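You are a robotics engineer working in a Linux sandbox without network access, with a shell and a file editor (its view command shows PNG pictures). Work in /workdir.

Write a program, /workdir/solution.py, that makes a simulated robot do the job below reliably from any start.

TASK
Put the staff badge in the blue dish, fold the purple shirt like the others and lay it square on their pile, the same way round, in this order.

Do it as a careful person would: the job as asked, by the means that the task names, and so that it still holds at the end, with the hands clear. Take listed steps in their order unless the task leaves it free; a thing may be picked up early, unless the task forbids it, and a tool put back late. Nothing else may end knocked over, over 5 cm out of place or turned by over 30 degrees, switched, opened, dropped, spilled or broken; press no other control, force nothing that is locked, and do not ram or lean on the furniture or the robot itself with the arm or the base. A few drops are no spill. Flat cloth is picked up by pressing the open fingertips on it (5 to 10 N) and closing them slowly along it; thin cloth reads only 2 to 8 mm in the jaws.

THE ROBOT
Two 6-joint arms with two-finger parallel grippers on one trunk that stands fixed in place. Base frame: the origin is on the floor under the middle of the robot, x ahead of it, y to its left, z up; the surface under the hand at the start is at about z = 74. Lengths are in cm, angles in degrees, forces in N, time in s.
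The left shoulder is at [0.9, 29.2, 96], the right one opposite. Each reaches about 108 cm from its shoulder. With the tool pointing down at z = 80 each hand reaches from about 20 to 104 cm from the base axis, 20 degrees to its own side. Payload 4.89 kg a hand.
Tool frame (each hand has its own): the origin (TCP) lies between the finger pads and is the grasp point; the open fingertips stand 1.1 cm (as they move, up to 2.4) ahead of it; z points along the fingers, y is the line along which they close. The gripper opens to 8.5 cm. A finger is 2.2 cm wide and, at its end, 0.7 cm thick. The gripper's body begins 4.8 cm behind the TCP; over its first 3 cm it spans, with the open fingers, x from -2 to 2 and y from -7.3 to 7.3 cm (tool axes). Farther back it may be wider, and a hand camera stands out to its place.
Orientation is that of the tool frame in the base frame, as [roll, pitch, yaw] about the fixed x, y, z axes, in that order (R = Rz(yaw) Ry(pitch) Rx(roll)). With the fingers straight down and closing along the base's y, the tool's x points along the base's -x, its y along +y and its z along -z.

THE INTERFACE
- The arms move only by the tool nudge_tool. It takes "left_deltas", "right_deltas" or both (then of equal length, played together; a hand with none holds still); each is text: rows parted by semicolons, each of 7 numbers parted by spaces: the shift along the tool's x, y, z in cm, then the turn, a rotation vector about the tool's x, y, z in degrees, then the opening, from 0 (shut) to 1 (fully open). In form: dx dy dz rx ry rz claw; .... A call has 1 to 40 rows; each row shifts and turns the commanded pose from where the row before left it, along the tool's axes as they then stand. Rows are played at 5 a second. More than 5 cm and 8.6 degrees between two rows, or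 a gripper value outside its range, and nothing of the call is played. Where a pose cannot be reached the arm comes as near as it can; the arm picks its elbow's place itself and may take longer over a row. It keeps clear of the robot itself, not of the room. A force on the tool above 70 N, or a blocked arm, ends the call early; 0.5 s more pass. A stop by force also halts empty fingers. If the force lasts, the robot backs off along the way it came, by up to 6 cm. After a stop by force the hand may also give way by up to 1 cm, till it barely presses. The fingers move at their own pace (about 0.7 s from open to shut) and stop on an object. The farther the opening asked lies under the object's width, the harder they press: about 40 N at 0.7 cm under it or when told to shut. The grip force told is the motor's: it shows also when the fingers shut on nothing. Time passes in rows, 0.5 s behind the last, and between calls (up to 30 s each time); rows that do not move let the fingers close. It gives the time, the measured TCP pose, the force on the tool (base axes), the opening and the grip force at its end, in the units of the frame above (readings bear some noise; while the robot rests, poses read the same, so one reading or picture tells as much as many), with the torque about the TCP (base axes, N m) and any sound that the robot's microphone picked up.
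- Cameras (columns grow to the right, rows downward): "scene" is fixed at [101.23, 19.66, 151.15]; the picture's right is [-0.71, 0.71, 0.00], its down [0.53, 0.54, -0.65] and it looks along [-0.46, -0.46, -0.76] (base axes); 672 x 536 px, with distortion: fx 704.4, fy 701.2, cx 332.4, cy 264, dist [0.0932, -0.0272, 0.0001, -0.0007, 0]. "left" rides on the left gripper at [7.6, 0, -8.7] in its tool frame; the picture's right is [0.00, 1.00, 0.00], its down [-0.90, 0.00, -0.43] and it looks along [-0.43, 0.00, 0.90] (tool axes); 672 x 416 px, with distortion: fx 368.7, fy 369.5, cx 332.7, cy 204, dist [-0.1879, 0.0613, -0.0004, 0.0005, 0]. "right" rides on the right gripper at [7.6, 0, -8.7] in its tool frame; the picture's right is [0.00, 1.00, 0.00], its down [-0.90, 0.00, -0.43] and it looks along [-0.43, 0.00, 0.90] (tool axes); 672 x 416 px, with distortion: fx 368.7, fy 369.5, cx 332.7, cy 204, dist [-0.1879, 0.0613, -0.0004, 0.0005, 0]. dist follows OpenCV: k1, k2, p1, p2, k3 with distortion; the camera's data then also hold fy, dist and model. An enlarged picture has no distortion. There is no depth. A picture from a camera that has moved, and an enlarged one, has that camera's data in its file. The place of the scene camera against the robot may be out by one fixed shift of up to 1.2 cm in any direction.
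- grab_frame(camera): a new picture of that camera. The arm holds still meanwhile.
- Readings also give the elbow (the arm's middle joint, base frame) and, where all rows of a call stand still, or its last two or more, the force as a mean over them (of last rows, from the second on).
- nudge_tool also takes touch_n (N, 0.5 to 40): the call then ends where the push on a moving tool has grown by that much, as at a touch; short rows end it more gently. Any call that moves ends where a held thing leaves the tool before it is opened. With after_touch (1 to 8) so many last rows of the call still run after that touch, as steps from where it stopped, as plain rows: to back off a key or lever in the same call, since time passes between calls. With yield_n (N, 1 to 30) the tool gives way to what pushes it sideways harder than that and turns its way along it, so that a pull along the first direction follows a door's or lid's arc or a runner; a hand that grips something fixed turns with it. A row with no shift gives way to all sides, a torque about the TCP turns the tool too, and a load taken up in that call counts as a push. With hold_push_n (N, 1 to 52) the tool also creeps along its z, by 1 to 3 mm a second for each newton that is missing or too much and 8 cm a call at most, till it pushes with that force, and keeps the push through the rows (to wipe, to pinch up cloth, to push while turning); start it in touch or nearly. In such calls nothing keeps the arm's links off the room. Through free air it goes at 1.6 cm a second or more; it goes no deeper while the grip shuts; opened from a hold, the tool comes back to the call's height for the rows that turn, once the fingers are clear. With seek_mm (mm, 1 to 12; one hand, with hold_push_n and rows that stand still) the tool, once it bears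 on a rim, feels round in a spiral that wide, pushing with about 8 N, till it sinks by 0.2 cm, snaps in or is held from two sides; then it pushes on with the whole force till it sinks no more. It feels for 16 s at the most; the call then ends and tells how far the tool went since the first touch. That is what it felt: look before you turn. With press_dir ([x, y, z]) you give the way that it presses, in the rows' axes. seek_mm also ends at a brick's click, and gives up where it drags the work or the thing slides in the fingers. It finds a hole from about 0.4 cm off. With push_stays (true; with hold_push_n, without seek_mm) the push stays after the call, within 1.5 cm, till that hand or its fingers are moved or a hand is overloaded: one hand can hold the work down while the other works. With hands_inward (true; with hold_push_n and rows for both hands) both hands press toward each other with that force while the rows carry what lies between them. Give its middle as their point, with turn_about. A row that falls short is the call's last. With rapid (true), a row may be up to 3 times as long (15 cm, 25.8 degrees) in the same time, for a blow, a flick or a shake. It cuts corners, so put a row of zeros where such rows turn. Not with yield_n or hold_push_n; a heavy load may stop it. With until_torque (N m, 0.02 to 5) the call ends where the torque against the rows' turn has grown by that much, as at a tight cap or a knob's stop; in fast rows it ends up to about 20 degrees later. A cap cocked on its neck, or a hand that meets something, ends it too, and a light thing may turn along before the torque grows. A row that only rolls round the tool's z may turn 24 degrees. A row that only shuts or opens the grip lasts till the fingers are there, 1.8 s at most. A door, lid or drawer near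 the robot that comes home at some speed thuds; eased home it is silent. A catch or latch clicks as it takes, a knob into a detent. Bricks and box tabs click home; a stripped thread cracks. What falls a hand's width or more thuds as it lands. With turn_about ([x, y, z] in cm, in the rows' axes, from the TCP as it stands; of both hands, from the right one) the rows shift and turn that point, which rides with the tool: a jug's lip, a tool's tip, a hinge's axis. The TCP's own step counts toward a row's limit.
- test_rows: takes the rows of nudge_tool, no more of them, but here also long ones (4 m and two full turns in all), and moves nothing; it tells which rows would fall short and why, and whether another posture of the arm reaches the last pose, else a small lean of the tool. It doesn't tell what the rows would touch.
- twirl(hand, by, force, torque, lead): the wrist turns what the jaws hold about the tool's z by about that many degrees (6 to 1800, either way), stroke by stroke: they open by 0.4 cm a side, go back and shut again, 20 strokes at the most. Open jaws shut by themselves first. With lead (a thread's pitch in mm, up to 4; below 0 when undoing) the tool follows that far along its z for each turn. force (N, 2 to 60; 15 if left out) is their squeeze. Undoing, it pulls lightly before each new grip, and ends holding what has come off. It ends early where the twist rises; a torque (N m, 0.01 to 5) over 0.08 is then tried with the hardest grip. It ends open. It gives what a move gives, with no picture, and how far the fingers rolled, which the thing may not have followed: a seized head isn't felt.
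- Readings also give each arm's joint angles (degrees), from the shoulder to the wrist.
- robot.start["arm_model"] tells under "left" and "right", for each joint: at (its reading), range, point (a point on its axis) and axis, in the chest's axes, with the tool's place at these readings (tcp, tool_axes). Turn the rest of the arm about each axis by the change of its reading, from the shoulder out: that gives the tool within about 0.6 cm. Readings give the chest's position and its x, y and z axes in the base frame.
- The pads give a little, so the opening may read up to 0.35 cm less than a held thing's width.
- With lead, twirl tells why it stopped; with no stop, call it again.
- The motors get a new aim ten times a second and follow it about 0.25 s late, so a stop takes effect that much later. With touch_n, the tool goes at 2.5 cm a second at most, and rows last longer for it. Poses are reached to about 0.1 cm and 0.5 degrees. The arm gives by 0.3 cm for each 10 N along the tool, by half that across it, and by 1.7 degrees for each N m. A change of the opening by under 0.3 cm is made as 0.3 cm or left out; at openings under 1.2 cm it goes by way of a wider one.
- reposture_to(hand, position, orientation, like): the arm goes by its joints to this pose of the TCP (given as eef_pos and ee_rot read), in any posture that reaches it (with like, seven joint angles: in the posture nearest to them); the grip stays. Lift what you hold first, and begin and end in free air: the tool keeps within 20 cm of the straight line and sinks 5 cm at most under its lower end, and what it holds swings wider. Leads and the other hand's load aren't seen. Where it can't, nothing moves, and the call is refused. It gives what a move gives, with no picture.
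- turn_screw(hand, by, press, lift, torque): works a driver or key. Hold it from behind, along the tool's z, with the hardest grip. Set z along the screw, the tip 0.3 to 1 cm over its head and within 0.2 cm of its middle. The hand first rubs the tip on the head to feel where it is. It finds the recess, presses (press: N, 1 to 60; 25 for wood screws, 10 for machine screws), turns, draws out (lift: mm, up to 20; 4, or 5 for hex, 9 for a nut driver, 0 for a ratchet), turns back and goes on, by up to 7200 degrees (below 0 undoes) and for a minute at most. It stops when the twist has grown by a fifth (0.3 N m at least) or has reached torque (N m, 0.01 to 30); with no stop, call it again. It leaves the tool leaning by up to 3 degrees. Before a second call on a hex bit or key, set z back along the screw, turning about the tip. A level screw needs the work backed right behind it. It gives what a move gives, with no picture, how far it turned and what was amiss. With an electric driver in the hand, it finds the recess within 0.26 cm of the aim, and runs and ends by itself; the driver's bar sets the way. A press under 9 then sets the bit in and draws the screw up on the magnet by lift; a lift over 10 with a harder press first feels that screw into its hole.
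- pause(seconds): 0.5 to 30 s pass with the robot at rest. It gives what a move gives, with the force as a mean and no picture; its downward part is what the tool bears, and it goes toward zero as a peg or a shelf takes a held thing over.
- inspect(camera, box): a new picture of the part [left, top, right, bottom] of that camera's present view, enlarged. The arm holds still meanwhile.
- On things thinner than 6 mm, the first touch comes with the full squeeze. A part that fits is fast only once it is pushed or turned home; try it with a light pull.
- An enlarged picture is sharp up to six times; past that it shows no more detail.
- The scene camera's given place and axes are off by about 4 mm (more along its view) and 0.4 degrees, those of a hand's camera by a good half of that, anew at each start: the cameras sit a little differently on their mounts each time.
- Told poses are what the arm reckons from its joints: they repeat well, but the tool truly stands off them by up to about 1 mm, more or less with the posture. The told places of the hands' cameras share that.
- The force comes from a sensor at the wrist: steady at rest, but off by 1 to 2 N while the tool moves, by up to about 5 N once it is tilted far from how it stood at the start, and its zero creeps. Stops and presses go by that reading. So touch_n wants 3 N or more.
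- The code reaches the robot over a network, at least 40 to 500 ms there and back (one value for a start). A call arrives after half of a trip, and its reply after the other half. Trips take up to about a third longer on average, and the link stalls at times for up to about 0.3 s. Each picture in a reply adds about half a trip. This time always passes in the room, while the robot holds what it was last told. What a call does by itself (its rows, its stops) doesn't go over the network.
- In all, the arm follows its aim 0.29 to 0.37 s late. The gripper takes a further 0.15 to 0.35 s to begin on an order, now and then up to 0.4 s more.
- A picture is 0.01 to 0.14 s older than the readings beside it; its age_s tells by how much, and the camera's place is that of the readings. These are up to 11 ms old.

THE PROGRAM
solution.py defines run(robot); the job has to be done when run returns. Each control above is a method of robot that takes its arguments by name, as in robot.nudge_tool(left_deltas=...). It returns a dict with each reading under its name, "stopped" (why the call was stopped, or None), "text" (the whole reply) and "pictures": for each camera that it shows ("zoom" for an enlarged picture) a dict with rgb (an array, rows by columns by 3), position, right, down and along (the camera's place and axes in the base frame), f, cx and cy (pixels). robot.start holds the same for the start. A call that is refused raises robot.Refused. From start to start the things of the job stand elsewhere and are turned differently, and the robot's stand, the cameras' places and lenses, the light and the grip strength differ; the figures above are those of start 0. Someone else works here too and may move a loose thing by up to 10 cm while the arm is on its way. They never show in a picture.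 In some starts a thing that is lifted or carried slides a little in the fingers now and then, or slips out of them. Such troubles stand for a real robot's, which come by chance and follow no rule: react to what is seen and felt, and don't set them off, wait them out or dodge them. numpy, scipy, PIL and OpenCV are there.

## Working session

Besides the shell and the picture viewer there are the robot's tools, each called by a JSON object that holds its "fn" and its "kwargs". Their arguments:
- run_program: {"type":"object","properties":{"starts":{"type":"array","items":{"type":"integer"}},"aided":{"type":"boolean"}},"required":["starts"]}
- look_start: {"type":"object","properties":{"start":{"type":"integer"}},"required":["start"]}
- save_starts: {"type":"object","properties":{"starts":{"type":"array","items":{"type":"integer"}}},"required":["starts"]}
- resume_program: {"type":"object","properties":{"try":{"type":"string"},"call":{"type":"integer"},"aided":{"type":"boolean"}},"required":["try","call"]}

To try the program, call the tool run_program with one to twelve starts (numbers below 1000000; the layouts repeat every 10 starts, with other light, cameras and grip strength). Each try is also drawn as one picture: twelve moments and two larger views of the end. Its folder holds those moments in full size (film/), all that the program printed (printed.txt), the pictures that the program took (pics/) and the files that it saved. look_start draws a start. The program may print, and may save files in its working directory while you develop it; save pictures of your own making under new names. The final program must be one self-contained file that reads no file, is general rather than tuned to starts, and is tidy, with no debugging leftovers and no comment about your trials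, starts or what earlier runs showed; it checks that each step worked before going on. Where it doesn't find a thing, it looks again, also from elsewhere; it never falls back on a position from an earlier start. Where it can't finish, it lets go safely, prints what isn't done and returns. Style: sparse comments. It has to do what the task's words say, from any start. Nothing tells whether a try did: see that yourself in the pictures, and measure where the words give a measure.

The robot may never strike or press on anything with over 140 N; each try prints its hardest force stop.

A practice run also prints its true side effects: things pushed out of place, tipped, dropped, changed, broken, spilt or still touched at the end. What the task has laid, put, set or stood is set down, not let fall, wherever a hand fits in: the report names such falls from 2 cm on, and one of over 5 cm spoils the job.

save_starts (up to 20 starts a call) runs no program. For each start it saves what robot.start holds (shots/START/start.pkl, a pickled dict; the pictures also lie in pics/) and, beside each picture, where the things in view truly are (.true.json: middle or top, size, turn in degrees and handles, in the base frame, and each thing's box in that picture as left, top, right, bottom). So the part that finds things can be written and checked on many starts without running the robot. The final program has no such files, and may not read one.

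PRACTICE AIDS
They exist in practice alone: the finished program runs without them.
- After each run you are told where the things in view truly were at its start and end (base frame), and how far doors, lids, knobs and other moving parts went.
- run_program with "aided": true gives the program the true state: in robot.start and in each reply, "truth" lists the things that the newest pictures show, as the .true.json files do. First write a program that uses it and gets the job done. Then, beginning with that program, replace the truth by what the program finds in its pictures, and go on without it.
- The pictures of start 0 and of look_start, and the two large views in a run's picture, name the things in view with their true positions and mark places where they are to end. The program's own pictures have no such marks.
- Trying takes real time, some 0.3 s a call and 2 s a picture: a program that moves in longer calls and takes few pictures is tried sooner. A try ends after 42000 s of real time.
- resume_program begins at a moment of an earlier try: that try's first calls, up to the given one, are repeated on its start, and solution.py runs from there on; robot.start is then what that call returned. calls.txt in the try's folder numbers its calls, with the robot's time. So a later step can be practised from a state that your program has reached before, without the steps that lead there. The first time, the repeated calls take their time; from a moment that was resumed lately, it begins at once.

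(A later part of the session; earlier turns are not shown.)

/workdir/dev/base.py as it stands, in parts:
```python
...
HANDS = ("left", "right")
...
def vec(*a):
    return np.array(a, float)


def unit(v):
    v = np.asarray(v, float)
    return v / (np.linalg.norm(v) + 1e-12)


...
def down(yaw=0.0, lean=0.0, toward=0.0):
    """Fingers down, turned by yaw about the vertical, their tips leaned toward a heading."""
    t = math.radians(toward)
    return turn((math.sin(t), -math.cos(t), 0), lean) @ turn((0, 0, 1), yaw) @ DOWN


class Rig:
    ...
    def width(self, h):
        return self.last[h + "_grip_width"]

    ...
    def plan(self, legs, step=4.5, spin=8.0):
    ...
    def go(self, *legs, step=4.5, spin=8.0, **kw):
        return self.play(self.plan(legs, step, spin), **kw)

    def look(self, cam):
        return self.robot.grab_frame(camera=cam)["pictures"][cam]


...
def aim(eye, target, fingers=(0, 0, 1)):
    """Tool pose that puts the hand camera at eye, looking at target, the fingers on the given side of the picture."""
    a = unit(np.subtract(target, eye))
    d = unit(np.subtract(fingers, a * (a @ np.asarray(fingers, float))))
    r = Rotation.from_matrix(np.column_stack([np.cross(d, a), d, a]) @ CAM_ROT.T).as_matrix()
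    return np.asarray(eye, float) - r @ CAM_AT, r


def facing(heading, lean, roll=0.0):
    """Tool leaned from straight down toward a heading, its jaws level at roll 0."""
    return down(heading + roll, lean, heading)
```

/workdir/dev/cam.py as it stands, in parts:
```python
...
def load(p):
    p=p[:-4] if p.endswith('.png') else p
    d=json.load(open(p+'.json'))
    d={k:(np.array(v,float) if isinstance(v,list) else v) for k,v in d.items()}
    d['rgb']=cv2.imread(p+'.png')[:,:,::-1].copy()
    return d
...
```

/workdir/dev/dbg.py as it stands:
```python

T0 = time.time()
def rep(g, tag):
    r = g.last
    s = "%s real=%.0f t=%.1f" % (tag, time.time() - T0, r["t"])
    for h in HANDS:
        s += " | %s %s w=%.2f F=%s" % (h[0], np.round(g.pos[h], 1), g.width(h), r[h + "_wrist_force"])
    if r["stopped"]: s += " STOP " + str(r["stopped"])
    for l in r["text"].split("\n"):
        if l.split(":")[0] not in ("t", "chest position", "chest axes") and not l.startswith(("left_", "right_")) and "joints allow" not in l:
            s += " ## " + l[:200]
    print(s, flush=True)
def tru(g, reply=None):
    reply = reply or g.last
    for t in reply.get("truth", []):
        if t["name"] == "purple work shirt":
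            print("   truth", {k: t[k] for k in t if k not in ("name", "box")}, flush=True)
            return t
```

View /workdir/tmp/a.png

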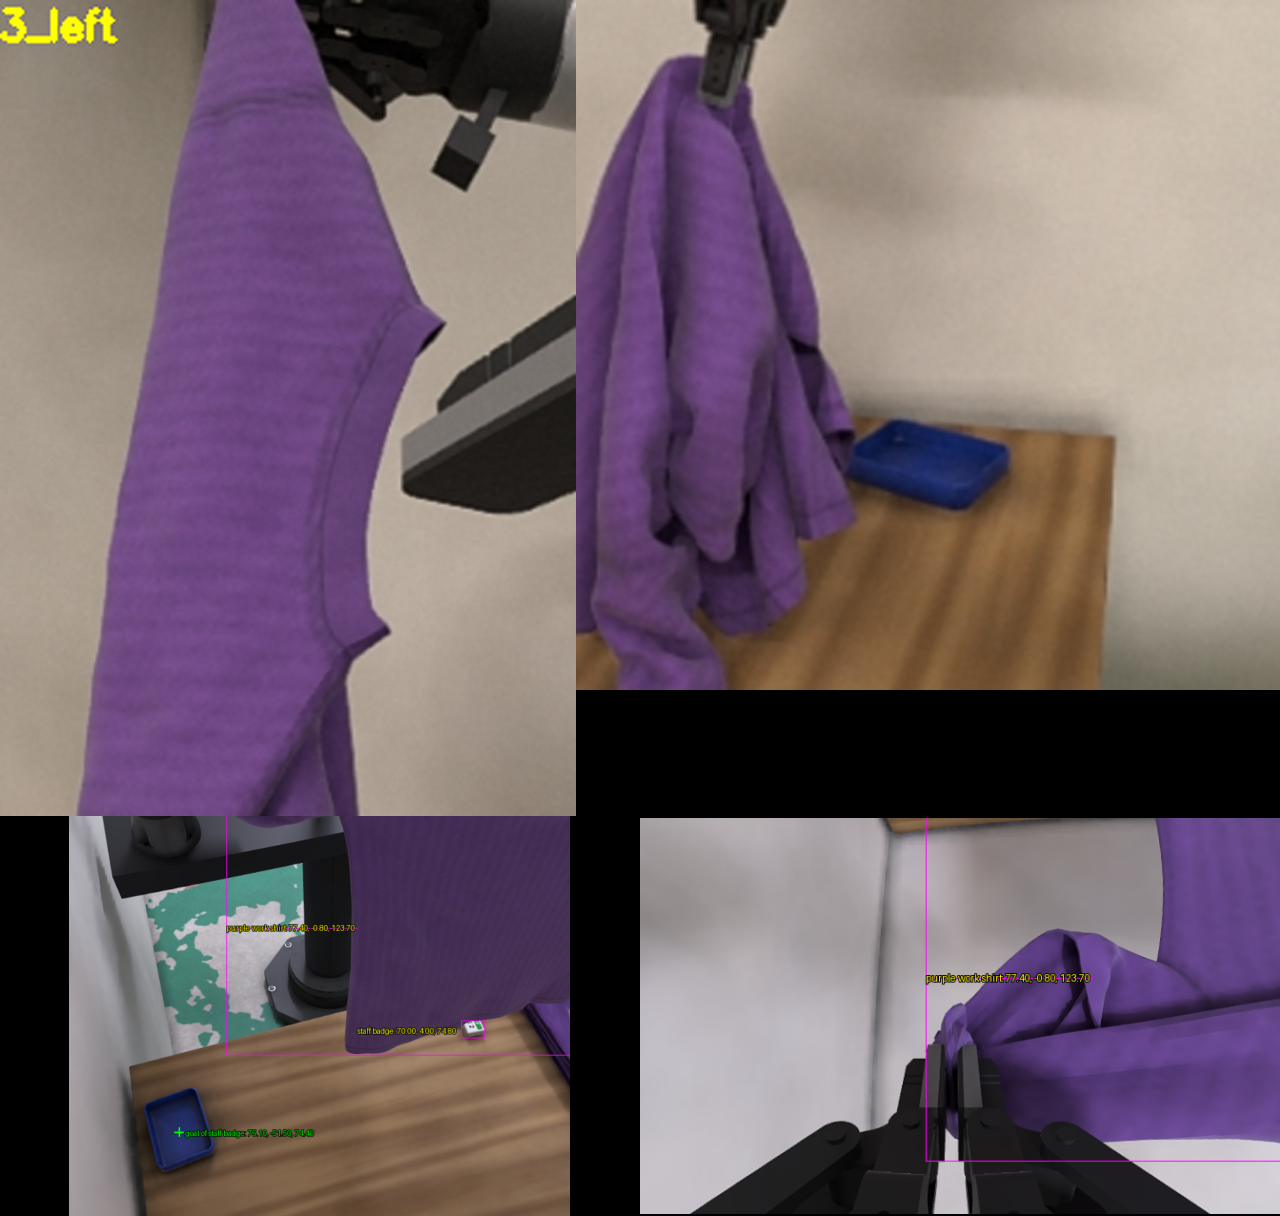

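{"fn": "save_starts", "kwargs": {"starts": [20,21,25,30,31,35,22,23,24,26,27,28,29,32,33,34,36,37,38,39]}}

```text
shots/20: start.pkl, pics/000_scene.true.json, pics/000_right.true.json, pics/000_left.true.json
shots/21: start.pkl, pics/000_scene.true.json, pics/000_right.true.json, pics/000_left.true.json
shots/25: start.pkl, pics/000_scene.true.json, pics/000_right.true.json, pics/000_left.true.json
shots/30: start.pkl, pics/000_scene.true.json, pics/000_right.true.json, pics/000_left.true.json
shots/31: start.pkl, pics/000_scene.true.json, pics/000_right.true.json, pics/000_left.true.json
shots/35: start.pkl, pics/000_scene.true.json, pics/000_right.true.json, pics/000_left.true.json
shots/22: start.pkl, pics/000_scene.true.json, pics/000_right.true.json, pics/000_left.true.json
shots/23: start.pkl, pics/000_scene.true.json, pics/000_right.true.json, pics/000_left.true.json
shots/24: start.pkl, pics/000_scene.true.json, pics/000_right.true.json, pics/000_left.true.json
shots/26: start.pkl, pics/000_scene.true.json, pics/000_right.true.json, pics/000_left.true.json
shots/27: start.pkl, pics/000_scene.true.json, pics/000_right.true.json, pics/000_left.true.json
shots/28: start.pkl, pics/000_scene.true.json, pics/000_right.true.json, pics/000_left.true.json
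shots/29: start.pkl, pics/000_scene.true.json, pics/000_right.true.json, pics/000_left.true.json
shots/32: start.pkl, pics/000_scene.true.json, pics/000_right.true.json, pics/000_left.true.json
shots/33: start.pkl, pics/000_scene.true.json, pics/000_right.true.json, pics/000_left.true.json
shots/34: start.pkl, pics/000_scene.true.json, pics/000_right.true.json, pics/000_left.true.json
shots/36: start.pkl, pics/000_scene.true.json, pics/000_right.true.json, pics/000_left.true.json
shots/37: start.pkl, pics/000_scene.true.json, pics/000_right.true.json, pics/000_left.true.json
shots/38: start.pkl, pics/000_scene.true.json, pics/000_right.true.json, pics/000_left.true.json
shots/39: start.pkl, pics/000_scene.true.json, pics/000_right.true.json, pics/000_left.true.json
```

```bash
cd /workdir; cat >> dev/base.py <<'EOF'


SIDE = {"left": 1, "right": -1}
OTHER = {"left": "right", "right": "left"}
UP = vec(0, 0, 1)


def ext(w):
    """How far the fingertips stand ahead of the TCP at an opening."""
    return 2.4 - 5.7 * (1 - math.sqrt(1 - (max(0, w / 2 - 0.62) / 5.7) ** 2))


def posture(h, p, r):
    """Joint angles, spare reach and the arm's joint centres for a tool pose."""
    m = vec(1, -SIDE[h], 1)
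    base = vec(6, -42, 96)
    z, x = r[:, 2] * m, r[:, 0] * m
    w = np.asarray(p, float) * m - 24.2 * z - base
    rad = math.sqrt(max(w[0] ** 2 + w[1] ** 2 - 13.4 ** 2, 1e-6))
    q1 = math.atan2(w[1], w[0]) - math.atan2(13.4, rad)
    e, n = vec(math.cos(q1), math.sin(q1), 0), vec(-math.sin(q1), math.cos(q1), 0)
    u = unit(np.cross(z, n))
    a, b = rad - 10 * u @ e, w[2] - 10 * u[2]
    d = math.hypot(a, b)
    q3 = math.acos(np.clip((d * d - 42.5 ** 2 - 39.2 ** 2) / (2 * 42.5 * 39.2), -1, 1))
    q2 = math.atan2(a, b) - math.atan2(39.2 * math.sin(q3), 42.5 + 39.2 * math.cos(q3))
    q = np.degrees([q1, q2, q3, q2 + q3 - math.atan2(-u[2], u @ e), math.acos(np.clip(z @ n, -1, 1)),
                    math.atan2(np.cross(-u, x) @ z, -u @ x)])
    elbow = base + 42.5 * (math.sin(q2) * e + math.cos(q2) * UP)
    return {"q": q, "spare": 81.7 - d if rad > 6 else -99, "elbow": elbow * m,
            "wrist": (base + a * e + b * UP) * m, "centre": (base + w) * m}
EOF
cat > dev/e4.py <<'EOF'
import os
WALL = -58.5
KEYS = __KEYS__

def check(g, legs, tag, **kw):
    for h, poses in g.plan(legs, **kw).items():
        ps = [posture(h, p, r) for p, r, c in poses]
        sp = min(k["spare"] for k in ps)
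        wy = min(min(k["wrist"][1], k["elbow"][1]) for k in ps) - WALL
        q = np.array([k["q"] for k in ps])
        if sp < 0.5 or wy < 7.5 or q[:, 4].min() < 20 or q[:, 4].max() > 160 or abs(q[:, 5]).max() > 172 or q[:, 2].max() > 158 or q[:, 3].max() > 265:
            print("   WARN", tag, h, "spare %.1f wall %.1f" % (sp, wy), q.min(0).round(), q.max(0).round())

def mv(g, tag, *legs, **kw):
    check(g, legs, tag, **{k: v for k, v in kw.items() if k in ("step", "spin")})
    r = g.go(*legs, **kw); rep(g, tag)
    return r

def find(g, name):
    return [t for t in g.robot.start["truth"] if t["name"] == name][0]

def hang_pose(h, dh=0):
    s = SIDE[h]
    return vec(64, s * 10 + 3, 170), facing(-s * (20 + dh), 90)

def view_pose(h, z=124):
    s = SIDE[h]
    tg = vec(66, -s * 10 + 3, z); eye = vec(35, s * 23 + 3, z)
    return aim(eye, tg, np.cross(unit(tg - eye), (0, 0, 1)) * s)

def badge(g):
    h = "right"
    b, d = find(g, "staff badge"), find(g, "blue dish")
    r = facing(b["yaw"], 20)
    p = vec(*b["centre"][:2], 74.55) - r[:, 2] * (ext(3.4) - 0.3) + UP * 0.1
    mv(g, "b above", {h: (p + UP * 16, r, 0.7), "left": (vec(52, 32, 112),)}, {h: (p + UP * 3,)})
    mv(g, "b down", {h: (p,)}, step=1.5)
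    mv(g, "b shut", {h: (None, None, 0.3)})
    c = vec(*d["centre"][:2], 0)
    for lean in range(20, 50, 2):
        r = facing(d["yaw"], lean)
        q = c - 1.5 * unit(r[:, 2] * vec(1, 1, 0)) + UP * (74.95 + 2.8 * math.sin(math.radians(lean - 20))) - r[:, 2] * (ext(3.4) - 0.3) + UP * 0.3
        if min(posture(h, q + UP * k, r)["wrist"][1] for k in (0, 14)) > WALL + 8:
            break
    print("lean", lean)
    mv(g, "b carry", {h: (g.pos[h] + UP * 17,)}, {h: (vec(72, -25, 92), r)}, {h: (q + UP * 14,)}, {h: (q + UP * 2,)})
    mv(g, "b set", {h: (q - UP * 0.5,)}, step=0.5, touch_n=4)
    mv(g, "b open", {h: (None, None, 0.53)})
    mv(g, "b up", {h: (g.pos[h] + UP * 4,), "step": 2}, {h: (g.pos[h] + vec(0, 5, 17),)})
    g.look(h)

def shut(g, hands, mode, rise=0.15):
    if mode == 0:
        mv(g, "shut", {h: (g.pos[h] + UP * rise, None, 0.0) for h in hands})
    else:
        n = 4
        legs = [{h: (g.pos[h] + g.rot[h][:, 0] * (0.3 * (i % 2)) + UP * rise, None, g.claw[h] * (1 - i / n)) for h in hands} for i in range(1, n + 1)]
        mv(g, "shut", *legs, {"n": 4})

def air(g, h, p):
    r = facing(-SIDE[h] * 35, 60)
    p = vec(*p) + vec(0, 0, 2.0)
    mv(g, "pre", {h: (p - r[:, 2] * 9, r, 1.0)})
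    t = tru(g, g.robot.grab_frame(camera=h))
    p = vec(*t["own_corners"][3]) + vec(0, 0, 1.5)
    mv(g, "in", {h: (p,)}, step=3)
    mv(g, "shut", {h: (g.pos[h] + r[:, 2] * 0.4, None, 0.0)}, {"n": 4})

def both(x, yc, z, half, rl=None, rr=None, **kw):
    return {"left": (vec(x, yc + half, z), rl), "right": (vec(x, yc - half, z), rr), **kw}

def top_view(g, h, tag, also=None):
    s = SIDE[h]
    leg = {h: aim(vec(62, -3 + s * 14, 128), vec(84, -3 + s * 4, 74), (1, 0, 0))}
    mv(g, tag, {**leg, **(also or {})})
    return tru(g, g.robot.grab_frame(camera=h))

def run(robot):
    g = Rig(robot)
    k = KEYS.get(round(float(robot.start["pictures"]["scene"]["position"][0]), 2), 0)
    print("variant", k, os.getcwd())
    if k == 0:
        for d in (0.05, 0.1, 0.2, 0.3, 0.5):
            for c in (0.0, 1.0):
                t = g.last["t"]
                g.go({"left": (g.pos["left"] + UP * d * 4, None, c), "n": 4})
                print("close test", d, c, round(g.last["t"] - t, 2), g.width("left"))
    badge(g)
    h = "right"
    mv(g, "above", {h: (vec(77, -9.5, 90), down(0), 4.5 / 8.5), "left": view_pose("left")}, {h: (vec(77, -9.5, 80),)})
    if k == 0:
        from_ = g.look("left")
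        robot.inspect(camera="left", box=[0, 100, 300, 286]); robot.inspect(camera="left", box=[372, 100, 672, 286])
    mv(g, "press", {h: (vec(77, -9.5, 76.5),), "step": 1.8})
    shut(g, [h], k % 2)
    mv(g, "hang", {h: (g.pos[h] + vec(-5, 0, 35), facing(20, 30))}, {h: hang_pose(h, (0, 30, -15)[k % 3])})
    t = tru(g, robot.grab_frame(camera="left"))
    if g.width(h) < 0.05:
        return
    air(g, "left", t["own_corners"][3])
    yc, H = -4.0, 34.3
    rl, rr = facing(-5, 55), facing(-5, 55)
    mv(g, "spread", both(80, yc, 134, H, rl, rr))
    tru(g, robot.grab_frame(camera="scene")); g.look("left"); g.look("right")
    if k >= 8:
        hem_way(g, k, yc, H)
        return
    lo_l, lo_r = facing(0, 15), down(0, 20, -60)
    # hem first
    mv(g, "far", both(101, yc, 124, H), both(101, yc, 116, H, step=3))
    tru(g, robot.grab_frame(camera="scene"))
    a = k // 2
    if a == 0:
        mv(g, "lay", both(92, yc, 104, H), both(62, yc, 82, H, lo_l, lo_r), both(58, yc, 80, H), both(68, yc, 80, H, step=2.5))
    elif a == 1:
        mv(g, "lay", both(92, yc, 104, H), both(62, yc, 88, H, lo_l, lo_r), both(69, yc, 80, H, step=2.5))
    elif a == 2:
        mv(g, "lay", both(92, yc, 104, H), both(66, yc, 86, H, down(0, 20, 180), down(0, 25, -120)), both(70, yc, 80, H - 2.5, step=2.5))
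    else:
        mv(g, "lay", both(90, yc, 104, H), both(54, yc, 84, H, lo_l, lo_r), both(54, yc, 78, H), both(69, yc, 80, H, step=2.5))
    tru(g, robot.grab_frame(camera="scene")); g.look("left"); g.look("right")
    x = g.pos["left"][0]
    for h in ("right", "left"):
        s = SIDE[h]
        r = down(0, 15, -s * 60)
        mv(g, "sleeve", {h: (vec(x, yc + s * 25, 88),)}, {h: (vec(x, yc + s * 9, 87), r)}, {h: (vec(x, yc - s * 4.5, 78.5),), "step": 3})
        mv(g, "open", {h: (None, None, 0.4)})
        if h == "right":
            t = top_view(g, h, "look") if False else None
            mv(g, "away", {h: (g.pos[h] + vec(0, 0, 8),)}, {h: aim(vec(58, -24, 118), vec(80, -8, 74), (1, 0, 0))})
            tru(g, robot.grab_frame(camera=h))
        else:
            mv(g, "away", {h: (g.pos[h] + vec(0, 0, 8),)}, {h: aim(vec(58, 16, 118), vec(80, 0, 74), (1, 0, 0))})
            g.look("right")
            t = tru(g, robot.grab_frame(camera=h))
    nx, ny = t["neck"][:2]
    U = (11.0, 9.0)[k % 2]
    px = max(nx + 3.5, 61.7)
    rl, rr = down(-90, 20, -90), down(90, 20, 90)
    w = 4.5
    def tip(y, r): return vec(px, y, 74.55) - r[:, 2] * ext(w)
    pl, pr = tip(ny + U, rl), tip(ny - U, rr)
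    mv(g, "over", {"left": (pl + UP * 12, rl, w / 8.5), "right": (pr + UP * 12, rr, w / 8.5)}, {"left": (pl + UP * 3,), "right": (pr + UP * 3,)})
    g.look("left"); g.look("right")
    mv(g, "press", {"left": (pl,), "right": (pr,), "step": 1.5})
    shut(g, HANDS, k % 2)
    U += 0.8
    mv(g, "lift", both(px + 8, ny, 105, U), both(75, ny, 140, U, down(-90, 45, -30), down(90, 45, 30)))
    tru(g, robot.grab_frame(camera="scene")); g.look("left"); g.look("right")
    Y = 28.9
    mv(g, "carry", both(82, Y, 139, U, down(-90, 65, -15), down(70, 70, 35)), both(84, Y, 134, U, step=2))
    tru(g, robot.grab_frame(camera="scene"))
    mv(g, "lay", both(78, Y, 130, U), both(59, Y, 110, U, down(-90, 40, -15), down(90, 45, 35)), both(61, Y, 106, U), step=3)
    tru(g, robot.grab_frame(camera="scene"))
    mv(g, "lay", both(70, Y, 102, U), both(91, Y, 82, U, down(-90, 25, -15), down(90, 45, 35)), both(92, Y, 81, U), step=3)
    mv(g, "open", {h: (None, None, 0.3) for h in HANDS})
    mv(g, "away", {"left": (g.pos["left"] + vec(4, 0, 8),), "right": (g.pos["right"] + vec(0, -1, 8),)},
       {"left": aim(vec(66, 29, 122), vec(80, 29, 74), (1, 0, 0)), "right": aim(vec(50, -8, 108), vec(80, 29, 76), (0, 0, 1))})
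    tru(g, robot.grab_frame(camera="left")); g.look("right")

def hem_way(g, k, yc, H):
    # hem laid on the table, the rest heaped behind it
    mv(g, "near", both(68, yc - 5, 125, H), both(70, yc - 5, 119, H, step=3))
    mv(g, "lay", both(78, yc - 5, 113, H), both(98, yc - 5, 95, H - 4, facing(-10, 35), facing(0, 30)), both(99, yc - 5, 81, 20))
    mv(g, "open", {h: (None, None, 0.6) for h in HANDS})
    mv(g, "away", {h: (g.pos[h] + vec(-3, 0, 12),) for h in HANDS},
       {"left": aim(vec(58, 12, 118), vec(80, -4, 74), (1, 0, 0)), "right": aim(vec(58, -26, 118), vec(80, -12, 74), (1, 0, 0))})
    g.look("right")
    t = tru(g, g.robot.grab_frame(camera="left"))
    c = sorted(t["own_corners"][:2], key=lambda p: -p[1])
    w = 4.0
    yaw = 45 if k % 2 else 0
    rl, rr = down(yaw), down(-yaw)
    pl = vec(c[0][0] + 2, c[0][1] - 1.8, 74.1 + ext(w)); pr = vec(c[1][0] + 2, c[1][1] + 1.8, 74.1 + ext(w))
    mv(g, "over", {"left": (pl + UP * 12, rl, w / 8.5), "right": (pr + UP * 12, rr, w / 8.5)}, {"left": (pl + UP * 3,), "right": (pr + UP * 3,)})
    g.look("left"); g.look("right")
    mv(g, "press", {"left": (pl,), "right": (pr,), "step": 1.5})
    shut(g, HANDS, k // 2 % 2)
    U = 20.3
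    yc = -8
    rl, rr = down(yaw, 40, -15), down(-yaw, 40, 10)
    mv(g, "lift", both(76, yc, 105, U), both(70, yc, 143, U, rl, rr), {"n": 3})
    tru(g, g.robot.grab_frame(camera="scene")); g.look("left"); g.look("right")
    if k < 10:
        mv(g, "lay", both(50, yc, 140, U), both(50, yc, 124, U), both(62, yc, 122, U))
    else:
        mv(g, "lay", both(62, yc, 136, U), both(65, yc, 131, U, step=2.5))
    tru(g, g.robot.grab_frame(camera="scene"))
    mv(g, "lay", *([both(76, yc, 124, U)] if k < 10 else [both(72, yc, 126, U)]), both(100, yc, 102, U), both(98, yc, 96, U))
    tru(g, g.robot.grab_frame(camera="scene"))
    V = U if k % 2 == 0 else 7.5
    mv(g, "lay", both(90, yc, 93, (U + V) / 2, down(yaw, 30, -70), down(-yaw, 30, 70)), both(76, yc, 79, V), step=3)
    mv(g, "open", {h: (None, None, 0.35) for h in HANDS})
    mv(g, "away", {h: (g.pos[h] + vec(0, SIDE[h] * 2, 12),) for h in HANDS},
       {"left": aim(vec(58, 12, 118), vec(80, -4, 74), (1, 0, 0)), "right": aim(vec(58, -26, 118), vec(80, -12, 74), (1, 0, 0))})
    g.look("right")
    t = tru(g, g.robot.grab_frame(camera="left"))
EOF
cat > dev/fake.py <<'EOF'
"""Kinematic stand-in for the robot: checks rows and estimates time."""
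import sys, pickle, json, runpy, numpy as np
from scipy.spatial.transform import Rotation
class Fake:
    class Refused(Exception): pass
    def __init__(s, n, truth=None):
        s.start = pickle.load(open(f"/workdir/shots/{n}/start.pkl", "rb"))
        th = []
        for c in ("scene", "left", "right"): th += json.load(open(f"/workdir/shots/{n}/pics/000_{c}.true.json"))["things"]
        s.start["truth"] = th
        s.st = dict(s.start); s.t = 0; s.truth = truth
    def nudge_tool(s, **kw):
        st = dict(s.st); n = 0
        for h in ("left", "right"):
            if h + "_deltas" in kw:
                p = np.array(st[h + "_eef_pos"]); r = Rotation.from_euler("xyz", st[h + "_ee_rot"], degrees=True).as_matrix()
                rows = kw[h + "_deltas"].split(";"); n = len(rows); assert n <= 40
                k = 3 if kw.get("rapid") else 1
                for row in rows:
                    v = np.array(row.split(), float)
                    assert np.linalg.norm(v[:3]) <= 5 * k and (np.linalg.norm(v[3:6]) <= 8.6 * k) and 0 <= v[6] <= 1, row
                    p = p + r @ v[:3]; r = r @ Rotation.from_rotvec(v[3:6], degrees=True).as_matrix()
                st[h + "_eef_pos"] = list(p); st[h + "_ee_rot"] = list(Rotation.from_matrix(r).as_euler("xyz", degrees=True)); st[h + "_grip_width"] = max(0.3, v[6] * 8.5)
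        s.t += n * 0.2 + 0.9; st["t"] = s.t; s.st = st
        return st
    def grab_frame(s, camera):
        st = dict(s.st)
        if s.truth: st["truth"] = s.truth(s)
        return st
    def inspect(s, **k): return s.st
    def pause(s, seconds): return s.st
EOF
cat > dev/mk.py <<'EOF'
import sys,pickle
starts=[int(a) for a in sys.argv[2:]]
keys={round(float(pickle.load(open(f'/workdir/shots/{n}/start.pkl','rb'))['pictures']['scene']['position'][0]),2):i for i,n in enumerate(starts)}
assert len(keys)==len(starts)
s=''.join(open('/workdir/dev/'+f).read() for f in sys.argv[1].split(','))
open('/workdir/solution.py','w').write(s.replace('__KEYS__',repr(keys)))
EOF
python3 dev/mk.py base.py,dbg.py,e4.py 0 1 5 10 11 15 20 21 25 30 31 35; cd dev; python3 - <<'EOF' | grep -E "WARN|variant|lean|END|Error"
from fake import *
def truth(s):
    hang = s.st["right_eef_pos"][2]>160
    return [{"name":"purple work shirt","own_corners":[[70,13,74],[70,-31,74],[66,-7,168],[75.5,-8,106]],"neck":[59,-4,74]}]
for n in (0,1,5,20,21,25,30,31,35):
    f=Fake(n,truth); runpy.run_path("../solution.py")["run"](f); print("END",f.t)
EOF
```

```text
variant 0 /workdir/dev
lean 20
END 104.20000000000002
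variant 1 /workdir/dev
lean 26
   WARN carry right spare -0.0 wall 18.8 [ 10.  19.   0. 117.  74. -71.] [ 30.  59.  53. 142.  85. -37.]
END 91.00000000000001
variant 2 /workdir/dev
lean 20
END 86.80000000000001
variant 6 /workdir/devTraceback (most recent call last):
  File "<stdin>", line 6, in <module>
  File "../solution.py", line 253, in run
    badge(g)
    ~~~~~^^^
  File "../solution.py", line 198, in badge
    b, d = find(g, "staff badge"), find(g, "blue dish")
                                   ~~~~^^^^^^^^^^^^^^^^
  File "../solution.py", line 185, in find
    return [t for t in g.robot.start["truth"] if t["name"] == name][0]
           ~~~~~~~~~~~~~~~~~~~~~~~~~~~~~~~~~~~~~~~~~~~~~~~~~~~~~~~~^^^
IndexError: list index out of range
```

```bash
cd /workdir; python3 - <<'EOF'
s=open('dev/e4.py').read()
s=s.replace('''    return [t for t in g.robot.start["truth"] if t["name"] == name][0]''','''    return [t for t in g.seen if t["name"] == name][0]''')
s=s.replace('''    h = "right"
    b, d =''','''    h = "right"
    mv(g, "survey", {h: aim(vec(58, -24, 122), vec(80, -24, 74), (1, 0, 0)), "left": (vec(52, 32, 112),)})
    g.seen = g.robot.grab_frame(camera=h)["truth"] + g.robot.start["truth"]
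    b, d =''')
s=s.replace('both(82, Y, 139, U,','both(80, Y, 139, U,').replace('both(84, Y, 134, U, step=2)','both(83, Y, 134, U, step=2)')
open('dev/e4.py','w').write(s)
s=open('dev/fake.py').read()
s=s.replace('st["truth"] = s.truth(s)','st["truth"] = s.truth(s) + s.start["truth"] + [{"name":"blue dish","centre":[75,-51.5,75],"yaw":-85}]')
open('dev/fake.py','w').write(s)
EOF
python3 dev/mk.py base.py,dbg.py,e4.py 0 1 5 10 11 15 20 21 25 30 31 35; cd dev; python3 - <<'EOF' | grep -E "WARN|variant|lean|END|Error"
from fake import *
def truth(s):
    hang = s.st["right_eef_pos"][2]>160
    return [{"name":"purple work shirt","own_corners":[[70,13,74],[70,-31,74],[66,-7,168],[75.5,-8,106]],"neck":[59,-4,74]}]
for n in (0,1,5,11,20,21,25,30,31,35):
    f=Fake(n,truth); runpy.run_path("../solution.py")["run"](f); print("END",f.t)
EOF
```

```text
variant 0 /workdir/dev
lean 20
END 105.9
variant 1 /workdir/dev
lean 26
END 92.50000000000001
variant 2 /workdir/dev
lean 20
END 88.30000000000001
variant 4 /workdir/dev
lean 26
END 89.7
variant 6 /workdir/dev
lean 26
END 89.5
variant 7 /workdir/dev
lean 26
END 93.50000000000001
variant 8 /workdir/dev
lean 20
   WARN near right spare 21.3 wall 5.8 [-18.  -6.  85. 146.  79.  -7.] [-10.   6. 111. 165.  86.  -3.]
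   WARN lay right spare 9.5 wall 5.4 [-16.   4.  56. 138.  81.  -7.] [ -0.  63. 109. 173.  90.  -0.]
   WARN lay right spare 10.9 wall 6.9 [-10.  41.  60. 114.  61.  -8.] [ -3.  48.  96. 145.  78.   1.]
   WARN open right spare 27.0 wall 7.3 [-10.  41.  96. 143.  61.  -8.] [-10.  41.  96. 143.  61.  -8.]
   WARN away right spare 20.2 wall 5.7 [-11.  14.  83.  96.  60. -10.] [ -2.  38.  95. 139.  72.  -2.]
END 74.3
variant 9 /workdir/dev
   WARN survey right spare 15.9 wall 7.5 [-14.  -3.  73.  88.  90. -14.] [ 4. 16. 99. 97. 90.  4.]
lean 20
   WARN near right spare 21.3 wall 5.8 [-18.  -6.  85. 146.  79.  -7.] [-10.   6. 111. 165.  86.  -3.]
   WARN lay right spare 9.5 wall 5.4 [-16.   4.  56. 138.  81.  -7.] [ -0.  63. 109. 173.  90.  -0.]
END 76.5
variant 10 /workdir/dev
lean 26
   WARN near right spare 21.3 wall 5.8 [-18.  -6.  85. 146.  79.  -7.] [-10.   6. 111. 165.  86.  -3.]
   WARN lay right spare 9.5 wall 5.4 [-16.   4.  56. 138.  81.  -7.] [ -0.  63. 109. 173.  90.  -0.]
   WARN lay right spare 10.9 wall 6.9 [-10.  41.  60. 114.  61.  -8.] [ -3.  48.  96. 145.  78.   1.]
   WARN open right spare 27.0 wall 7.3 [-10.  41.  96. 143.  61.  -8.] [-10.  41.  96. 143.  61.  -8.]
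   WARN away right spare 20.2 wall 5.7 [-11.  14.  83.  96.  60. -10.] [ -2.  38.  95. 139.  72.  -2.]
END 75.5
variant 11 /workdir/dev
lean 26
   WARN near right spare 21.3 wall 5.8 [-18.  -6.  85. 146.  79.  -7.] [-10.   6. 111. 165.  86.  -3.]
   WARN lay right spare 9.5 wall 5.4 [-16.   4.  56. 138.  81.  -7.] [ -0.  63. 109. 173.  90.  -0.]
END 76.69999999999999
```

```bash
cd /workdir && ls -la . dev runs && cat dev/base.py && cat dev/dbg.py
```

```text
.:
total 52
drwxr-xr-x  8 agent agent  4096 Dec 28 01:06 .
drwxr-xr-x 22 root  root   4096 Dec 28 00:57 ..
drwxr-xr-x  2 agent agent  4096 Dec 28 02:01 dev
drwxr-xr-x  2 agent agent  4096 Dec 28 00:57 pics
drwxr-xr-x  9 agent agent  4096 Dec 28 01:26 runs
drwxr-xr-x 42 agent agent  4096 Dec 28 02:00 shots
-rw-r--r--  1 agent agent 16620 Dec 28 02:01 solution.py
drwxr-xr-x  3 agent agent  4096 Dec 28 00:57 start0
drwxr-xr-x  2 agent agent  4096 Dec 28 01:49 tmp

dev:
total 72
drwxr-xr-x 2 agent agent  4096 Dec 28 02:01 .
drwxr-xr-x 8 agent agent  4096 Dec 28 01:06 ..
-rw-r--r-- 1 agent agent  5595 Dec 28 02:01 base.py
-rw-r--r-- 1 agent agent  1425 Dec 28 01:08 cam.py
-rw-r--r-- 1 agent agent   504 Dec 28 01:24 chk.py
-rw-r--r-- 1 agent agent   777 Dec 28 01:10 dbg.py
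-rw-r--r-- 1 agent agent  1091 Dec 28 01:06 e1.py
-rw-r--r-- 1 agent agent   738 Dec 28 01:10 e2.py
-rw-r--r-- 1 agent agent  3172 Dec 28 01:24 e3.py
-rw-r--r-- 1 agent agent 10128 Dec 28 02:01 e4.py
-rw-r--r-- 1 agent agent  1759 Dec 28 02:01 fake.py
-rw-r--r-- 1 agent agent  2153 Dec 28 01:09 kin.py
-rw-r--r-- 1 agent agent   379 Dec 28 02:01 mk.py
-rw-r--r-- 1 agent agent   746 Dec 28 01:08 mont.py
-rw-r--r-- 1 agent agent   566 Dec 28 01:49 up.py

runs:
total 36
drwxr-xr-x 9 agent agent 4096 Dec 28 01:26 .
drwxr-xr-x 8 agent agent 4096 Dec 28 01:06 ..
drwxr-xr-x 3 agent agent 4096 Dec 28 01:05 002_start1
drwxr-xr-x 4 agent agent 4096 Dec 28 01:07 003_start0
drwxr-xr-x 4 agent agent 4096 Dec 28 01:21 004_start0
drwxr-xr-x 4 agent agent 4096 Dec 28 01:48 005_start0
drwxr-xr-x 4 agent agent 4096 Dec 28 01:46 005_start1
drwxr-xr-x 4 agent agent 4096 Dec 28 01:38 005_start10
drwxr-xr-x 4 agent agent 4096 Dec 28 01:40 005_start5
import math
import time

import cv2
import numpy as np
from scipy import ndimage
from scipy.spatial.transform import Rotation, Slerp

HANDS = ("left", "right")
DOWN = np.diag([-1.0, 1.0, -1.0])


def vec(*a):
    return np.array(a, float)


def unit(v):
    v = np.asarray(v, float)
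    return v / (np.linalg.norm(v) + 1e-12)


def turn(axis, deg):
    return Rotation.from_rotvec(unit(axis) * math.radians(deg)).as_matrix()


def down(yaw=0.0, lean=0.0, toward=0.0):
    """Fingers down, turned by yaw about the vertical, their tips leaned toward a heading."""
    t = math.radians(toward)
    return turn((math.sin(t), -math.cos(t), 0), lean) @ turn((0, 0, 1), yaw) @ DOWN


class Rig:
    def __init__(self, robot):
        self.robot = robot
        self.pos, self.rot, self.claw = {}, {}, {}
        self.take(robot.start)
        for h in HANDS:
            self.claw[h] = 1.0 if self.width(h) > 8 else 0.0 if self.width(h) < 1.5 else self.width(h) / 8.5

    def take(self, reply):
        self.last = reply
        for h in HANDS:
            self.pos[h] = vec(*reply[h + "_eef_pos"])
            self.rot[h] = Rotation.from_euler("xyz", reply[h + "_ee_rot"], degrees=True).as_matrix()
        return reply

    def width(self, h):
        return self.last[h + "_grip_width"]

    def force(self, h):
        return vec(*self.last[h + "_wrist_force"])

    def rows(self, h, poses):
        p, r, out = self.pos[h], self.rot[h], []
        for q, s, c in poses:
            d = r.T @ (q - p)
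            w = Rotation.from_matrix(r.T @ s).as_rotvec(degrees=True)
            out.append(" ".join("%.3f" % v for v in (*d, *w, c)))
            p, r = q, s
        return "; ".join(out)

    def plan(self, legs, step=4.5, spin=8.0):
        state = {h: (self.pos[h], self.rot[h], self.claw[h]) for h in HANDS}
        used = [h for h in HANDS if any(h in leg for leg in legs)]
        out = {h: [] for h in used}
        for leg in legs:
            n, goal = leg.get("n", 1), {}
            for h in used:
                g = tuple(leg.get(h, ())) + (None,) * 3
                goal[h] = tuple(state[h][i] if g[i] is None else g[i] for i in range(3))
                far = np.linalg.norm(goal[h][0] - state[h][0])
                ang = math.degrees(Rotation.from_matrix(state[h][1].T @ goal[h][1]).magnitude())
                n = max(n, math.ceil(far / leg.get("step", step) - 1e-6), math.ceil(ang / leg.get("spin", spin) - 1e-6))
            for h in used:
                (p, r, c), (q, s, d) = state[h], goal[h]
                w = Rotation.from_matrix(r.T @ s).as_rotvec()
                for i in range(1, n + 1):
                    f = i / n
                    out[h].append((p + f * (np.asarray(q, float) - p), r @ Rotation.from_rotvec(w * f).as_matrix(), c + f * (d - c)))
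                state[h] = (np.asarray(q, float), s, d)
        return out

    def play(self, poses, **kw):
        n = len(next(iter(poses.values())))
        for i in range(0, n, 40):
            part = {h: v[i:i + 40] for h, v in poses.items()}
            reply = self.robot.nudge_tool(**{h + "_deltas": self.rows(h, v) for h, v in part.items()}, **kw)
            self.take(reply)
            for h, v in part.items():
                self.claw[h] = v[-1][2]
            if reply["stopped"]:
                break
        return reply

    def go(self, *legs, step=4.5, spin=8.0, **kw):
        return self.play(self.plan(legs, step, spin), **kw)

    def look(self, cam):
        return self.robot.grab_frame(camera=cam)["pictures"][cam]


CAM_AT = vec(7.6, 0, -8.7)
CAM_ROT = np.array([[0, 1, 0], [-0.903, 0, -0.43], [-0.43, 0, 0.903]]).T


def aim(eye, target, fingers=(0, 0, 1)):
    """Tool pose that puts the hand camera at eye, looking at target, the fingers on the given side of the picture."""
    a = unit(np.subtract(target, eye))
    d = unit(np.subtract(fingers, a * (a @ np.asarray(fingers, float))))
    r = Rotation.from_matrix(np.column_stack([np.cross(d, a), d, a]) @ CAM_ROT.T).as_matrix()
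    return np.asarray(eye, float) - r @ CAM_AT, r


def facing(heading, lean, roll=0.0):
    """Tool leaned from straight down toward a heading, its jaws level at roll 0."""
    return down(heading + roll, lean, heading)


SIDE = {"left": 1, "right": -1}
OTHER = {"left": "right", "right": "left"}
UP = vec(0, 0, 1)


def ext(w):
    """How far the fingertips stand ahead of the TCP at an opening."""
    return 2.4 - 5.7 * (1 - math.sqrt(1 - (max(0, w / 2 - 0.62) / 5.7) ** 2))


def posture(h, p, r):
    """Joint angles, spare reach and the arm's joint centres for a tool pose."""
    m = vec(1, -SIDE[h], 1)
    base = vec(6, -42, 96)
    z, x = r[:, 2] * m, r[:, 0] * m
    w = np.asarray(p, float) * m - 24.2 * z - base
    rad = math.sqrt(max(w[0] ** 2 + w[1] ** 2 - 13.4 ** 2, 1e-6))
    q1 = math.atan2(w[1], w[0]) - math.atan2(13.4, rad)
    e, n = vec(math.cos(q1), math.sin(q1), 0), vec(-math.sin(q1), math.cos(q1), 0)
    u = unit(np.cross(z, n))
    a, b = rad - 10 * u @ e, w[2] - 10 * u[2]
    d = math.hypot(a, b)
    q3 = math.acos(np.clip((d * d - 42.5 ** 2 - 39.2 ** 2) / (2 * 42.5 * 39.2), -1, 1))
    q2 = math.atan2(a, b) - math.atan2(39.2 * math.sin(q3), 42.5 + 39.2 * math.cos(q3))
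    q = np.degrees([q1, q2, q3, q2 + q3 - math.atan2(-u[2], u @ e), math.acos(np.clip(z @ n, -1, 1)),
                    math.atan2(np.cross(-u, x) @ z, -u @ x)])
    elbow = base + 42.5 * (math.sin(q2) * e + math.cos(q2) * UP)
    return {"q": q, "spare": 81.7 - d if rad > 6 else -99, "elbow": elbow * m,
            "wrist": (base + a * e + b * UP) * m, "centre": (base + w) * m}

T0 = time.time()
def rep(g, tag):
    r = g.last
    s = "%s real=%.0f t=%.1f" % (tag, time.time() - T0, r["t"])
    for h in HANDS:
        s += " | %s %s w=%.2f F=%s" % (h[0], np.round(g.pos[h], 1), g.width(h), r[h + "_wrist_force"])
    if r["stopped"]: s += " STOP " + str(r["stopped"])
    for l in r["text"].split("\n"):
        if l.split(":")[0] not in ("t", "chest position", "chest axes") and not l.startswith(("left_", "right_")) and "joints allow" not in l:
            s += " ## " + l[:200]
    print(s, flush=True)
def tru(g, reply=None):
    reply = reply or g.last
    for t in reply.get("truth", []):
        if t["name"] == "purple work shirt":
            print("   truth", {k: t[k] for k in t if k not in ("name", "box")}, flush=True)
            return t
```

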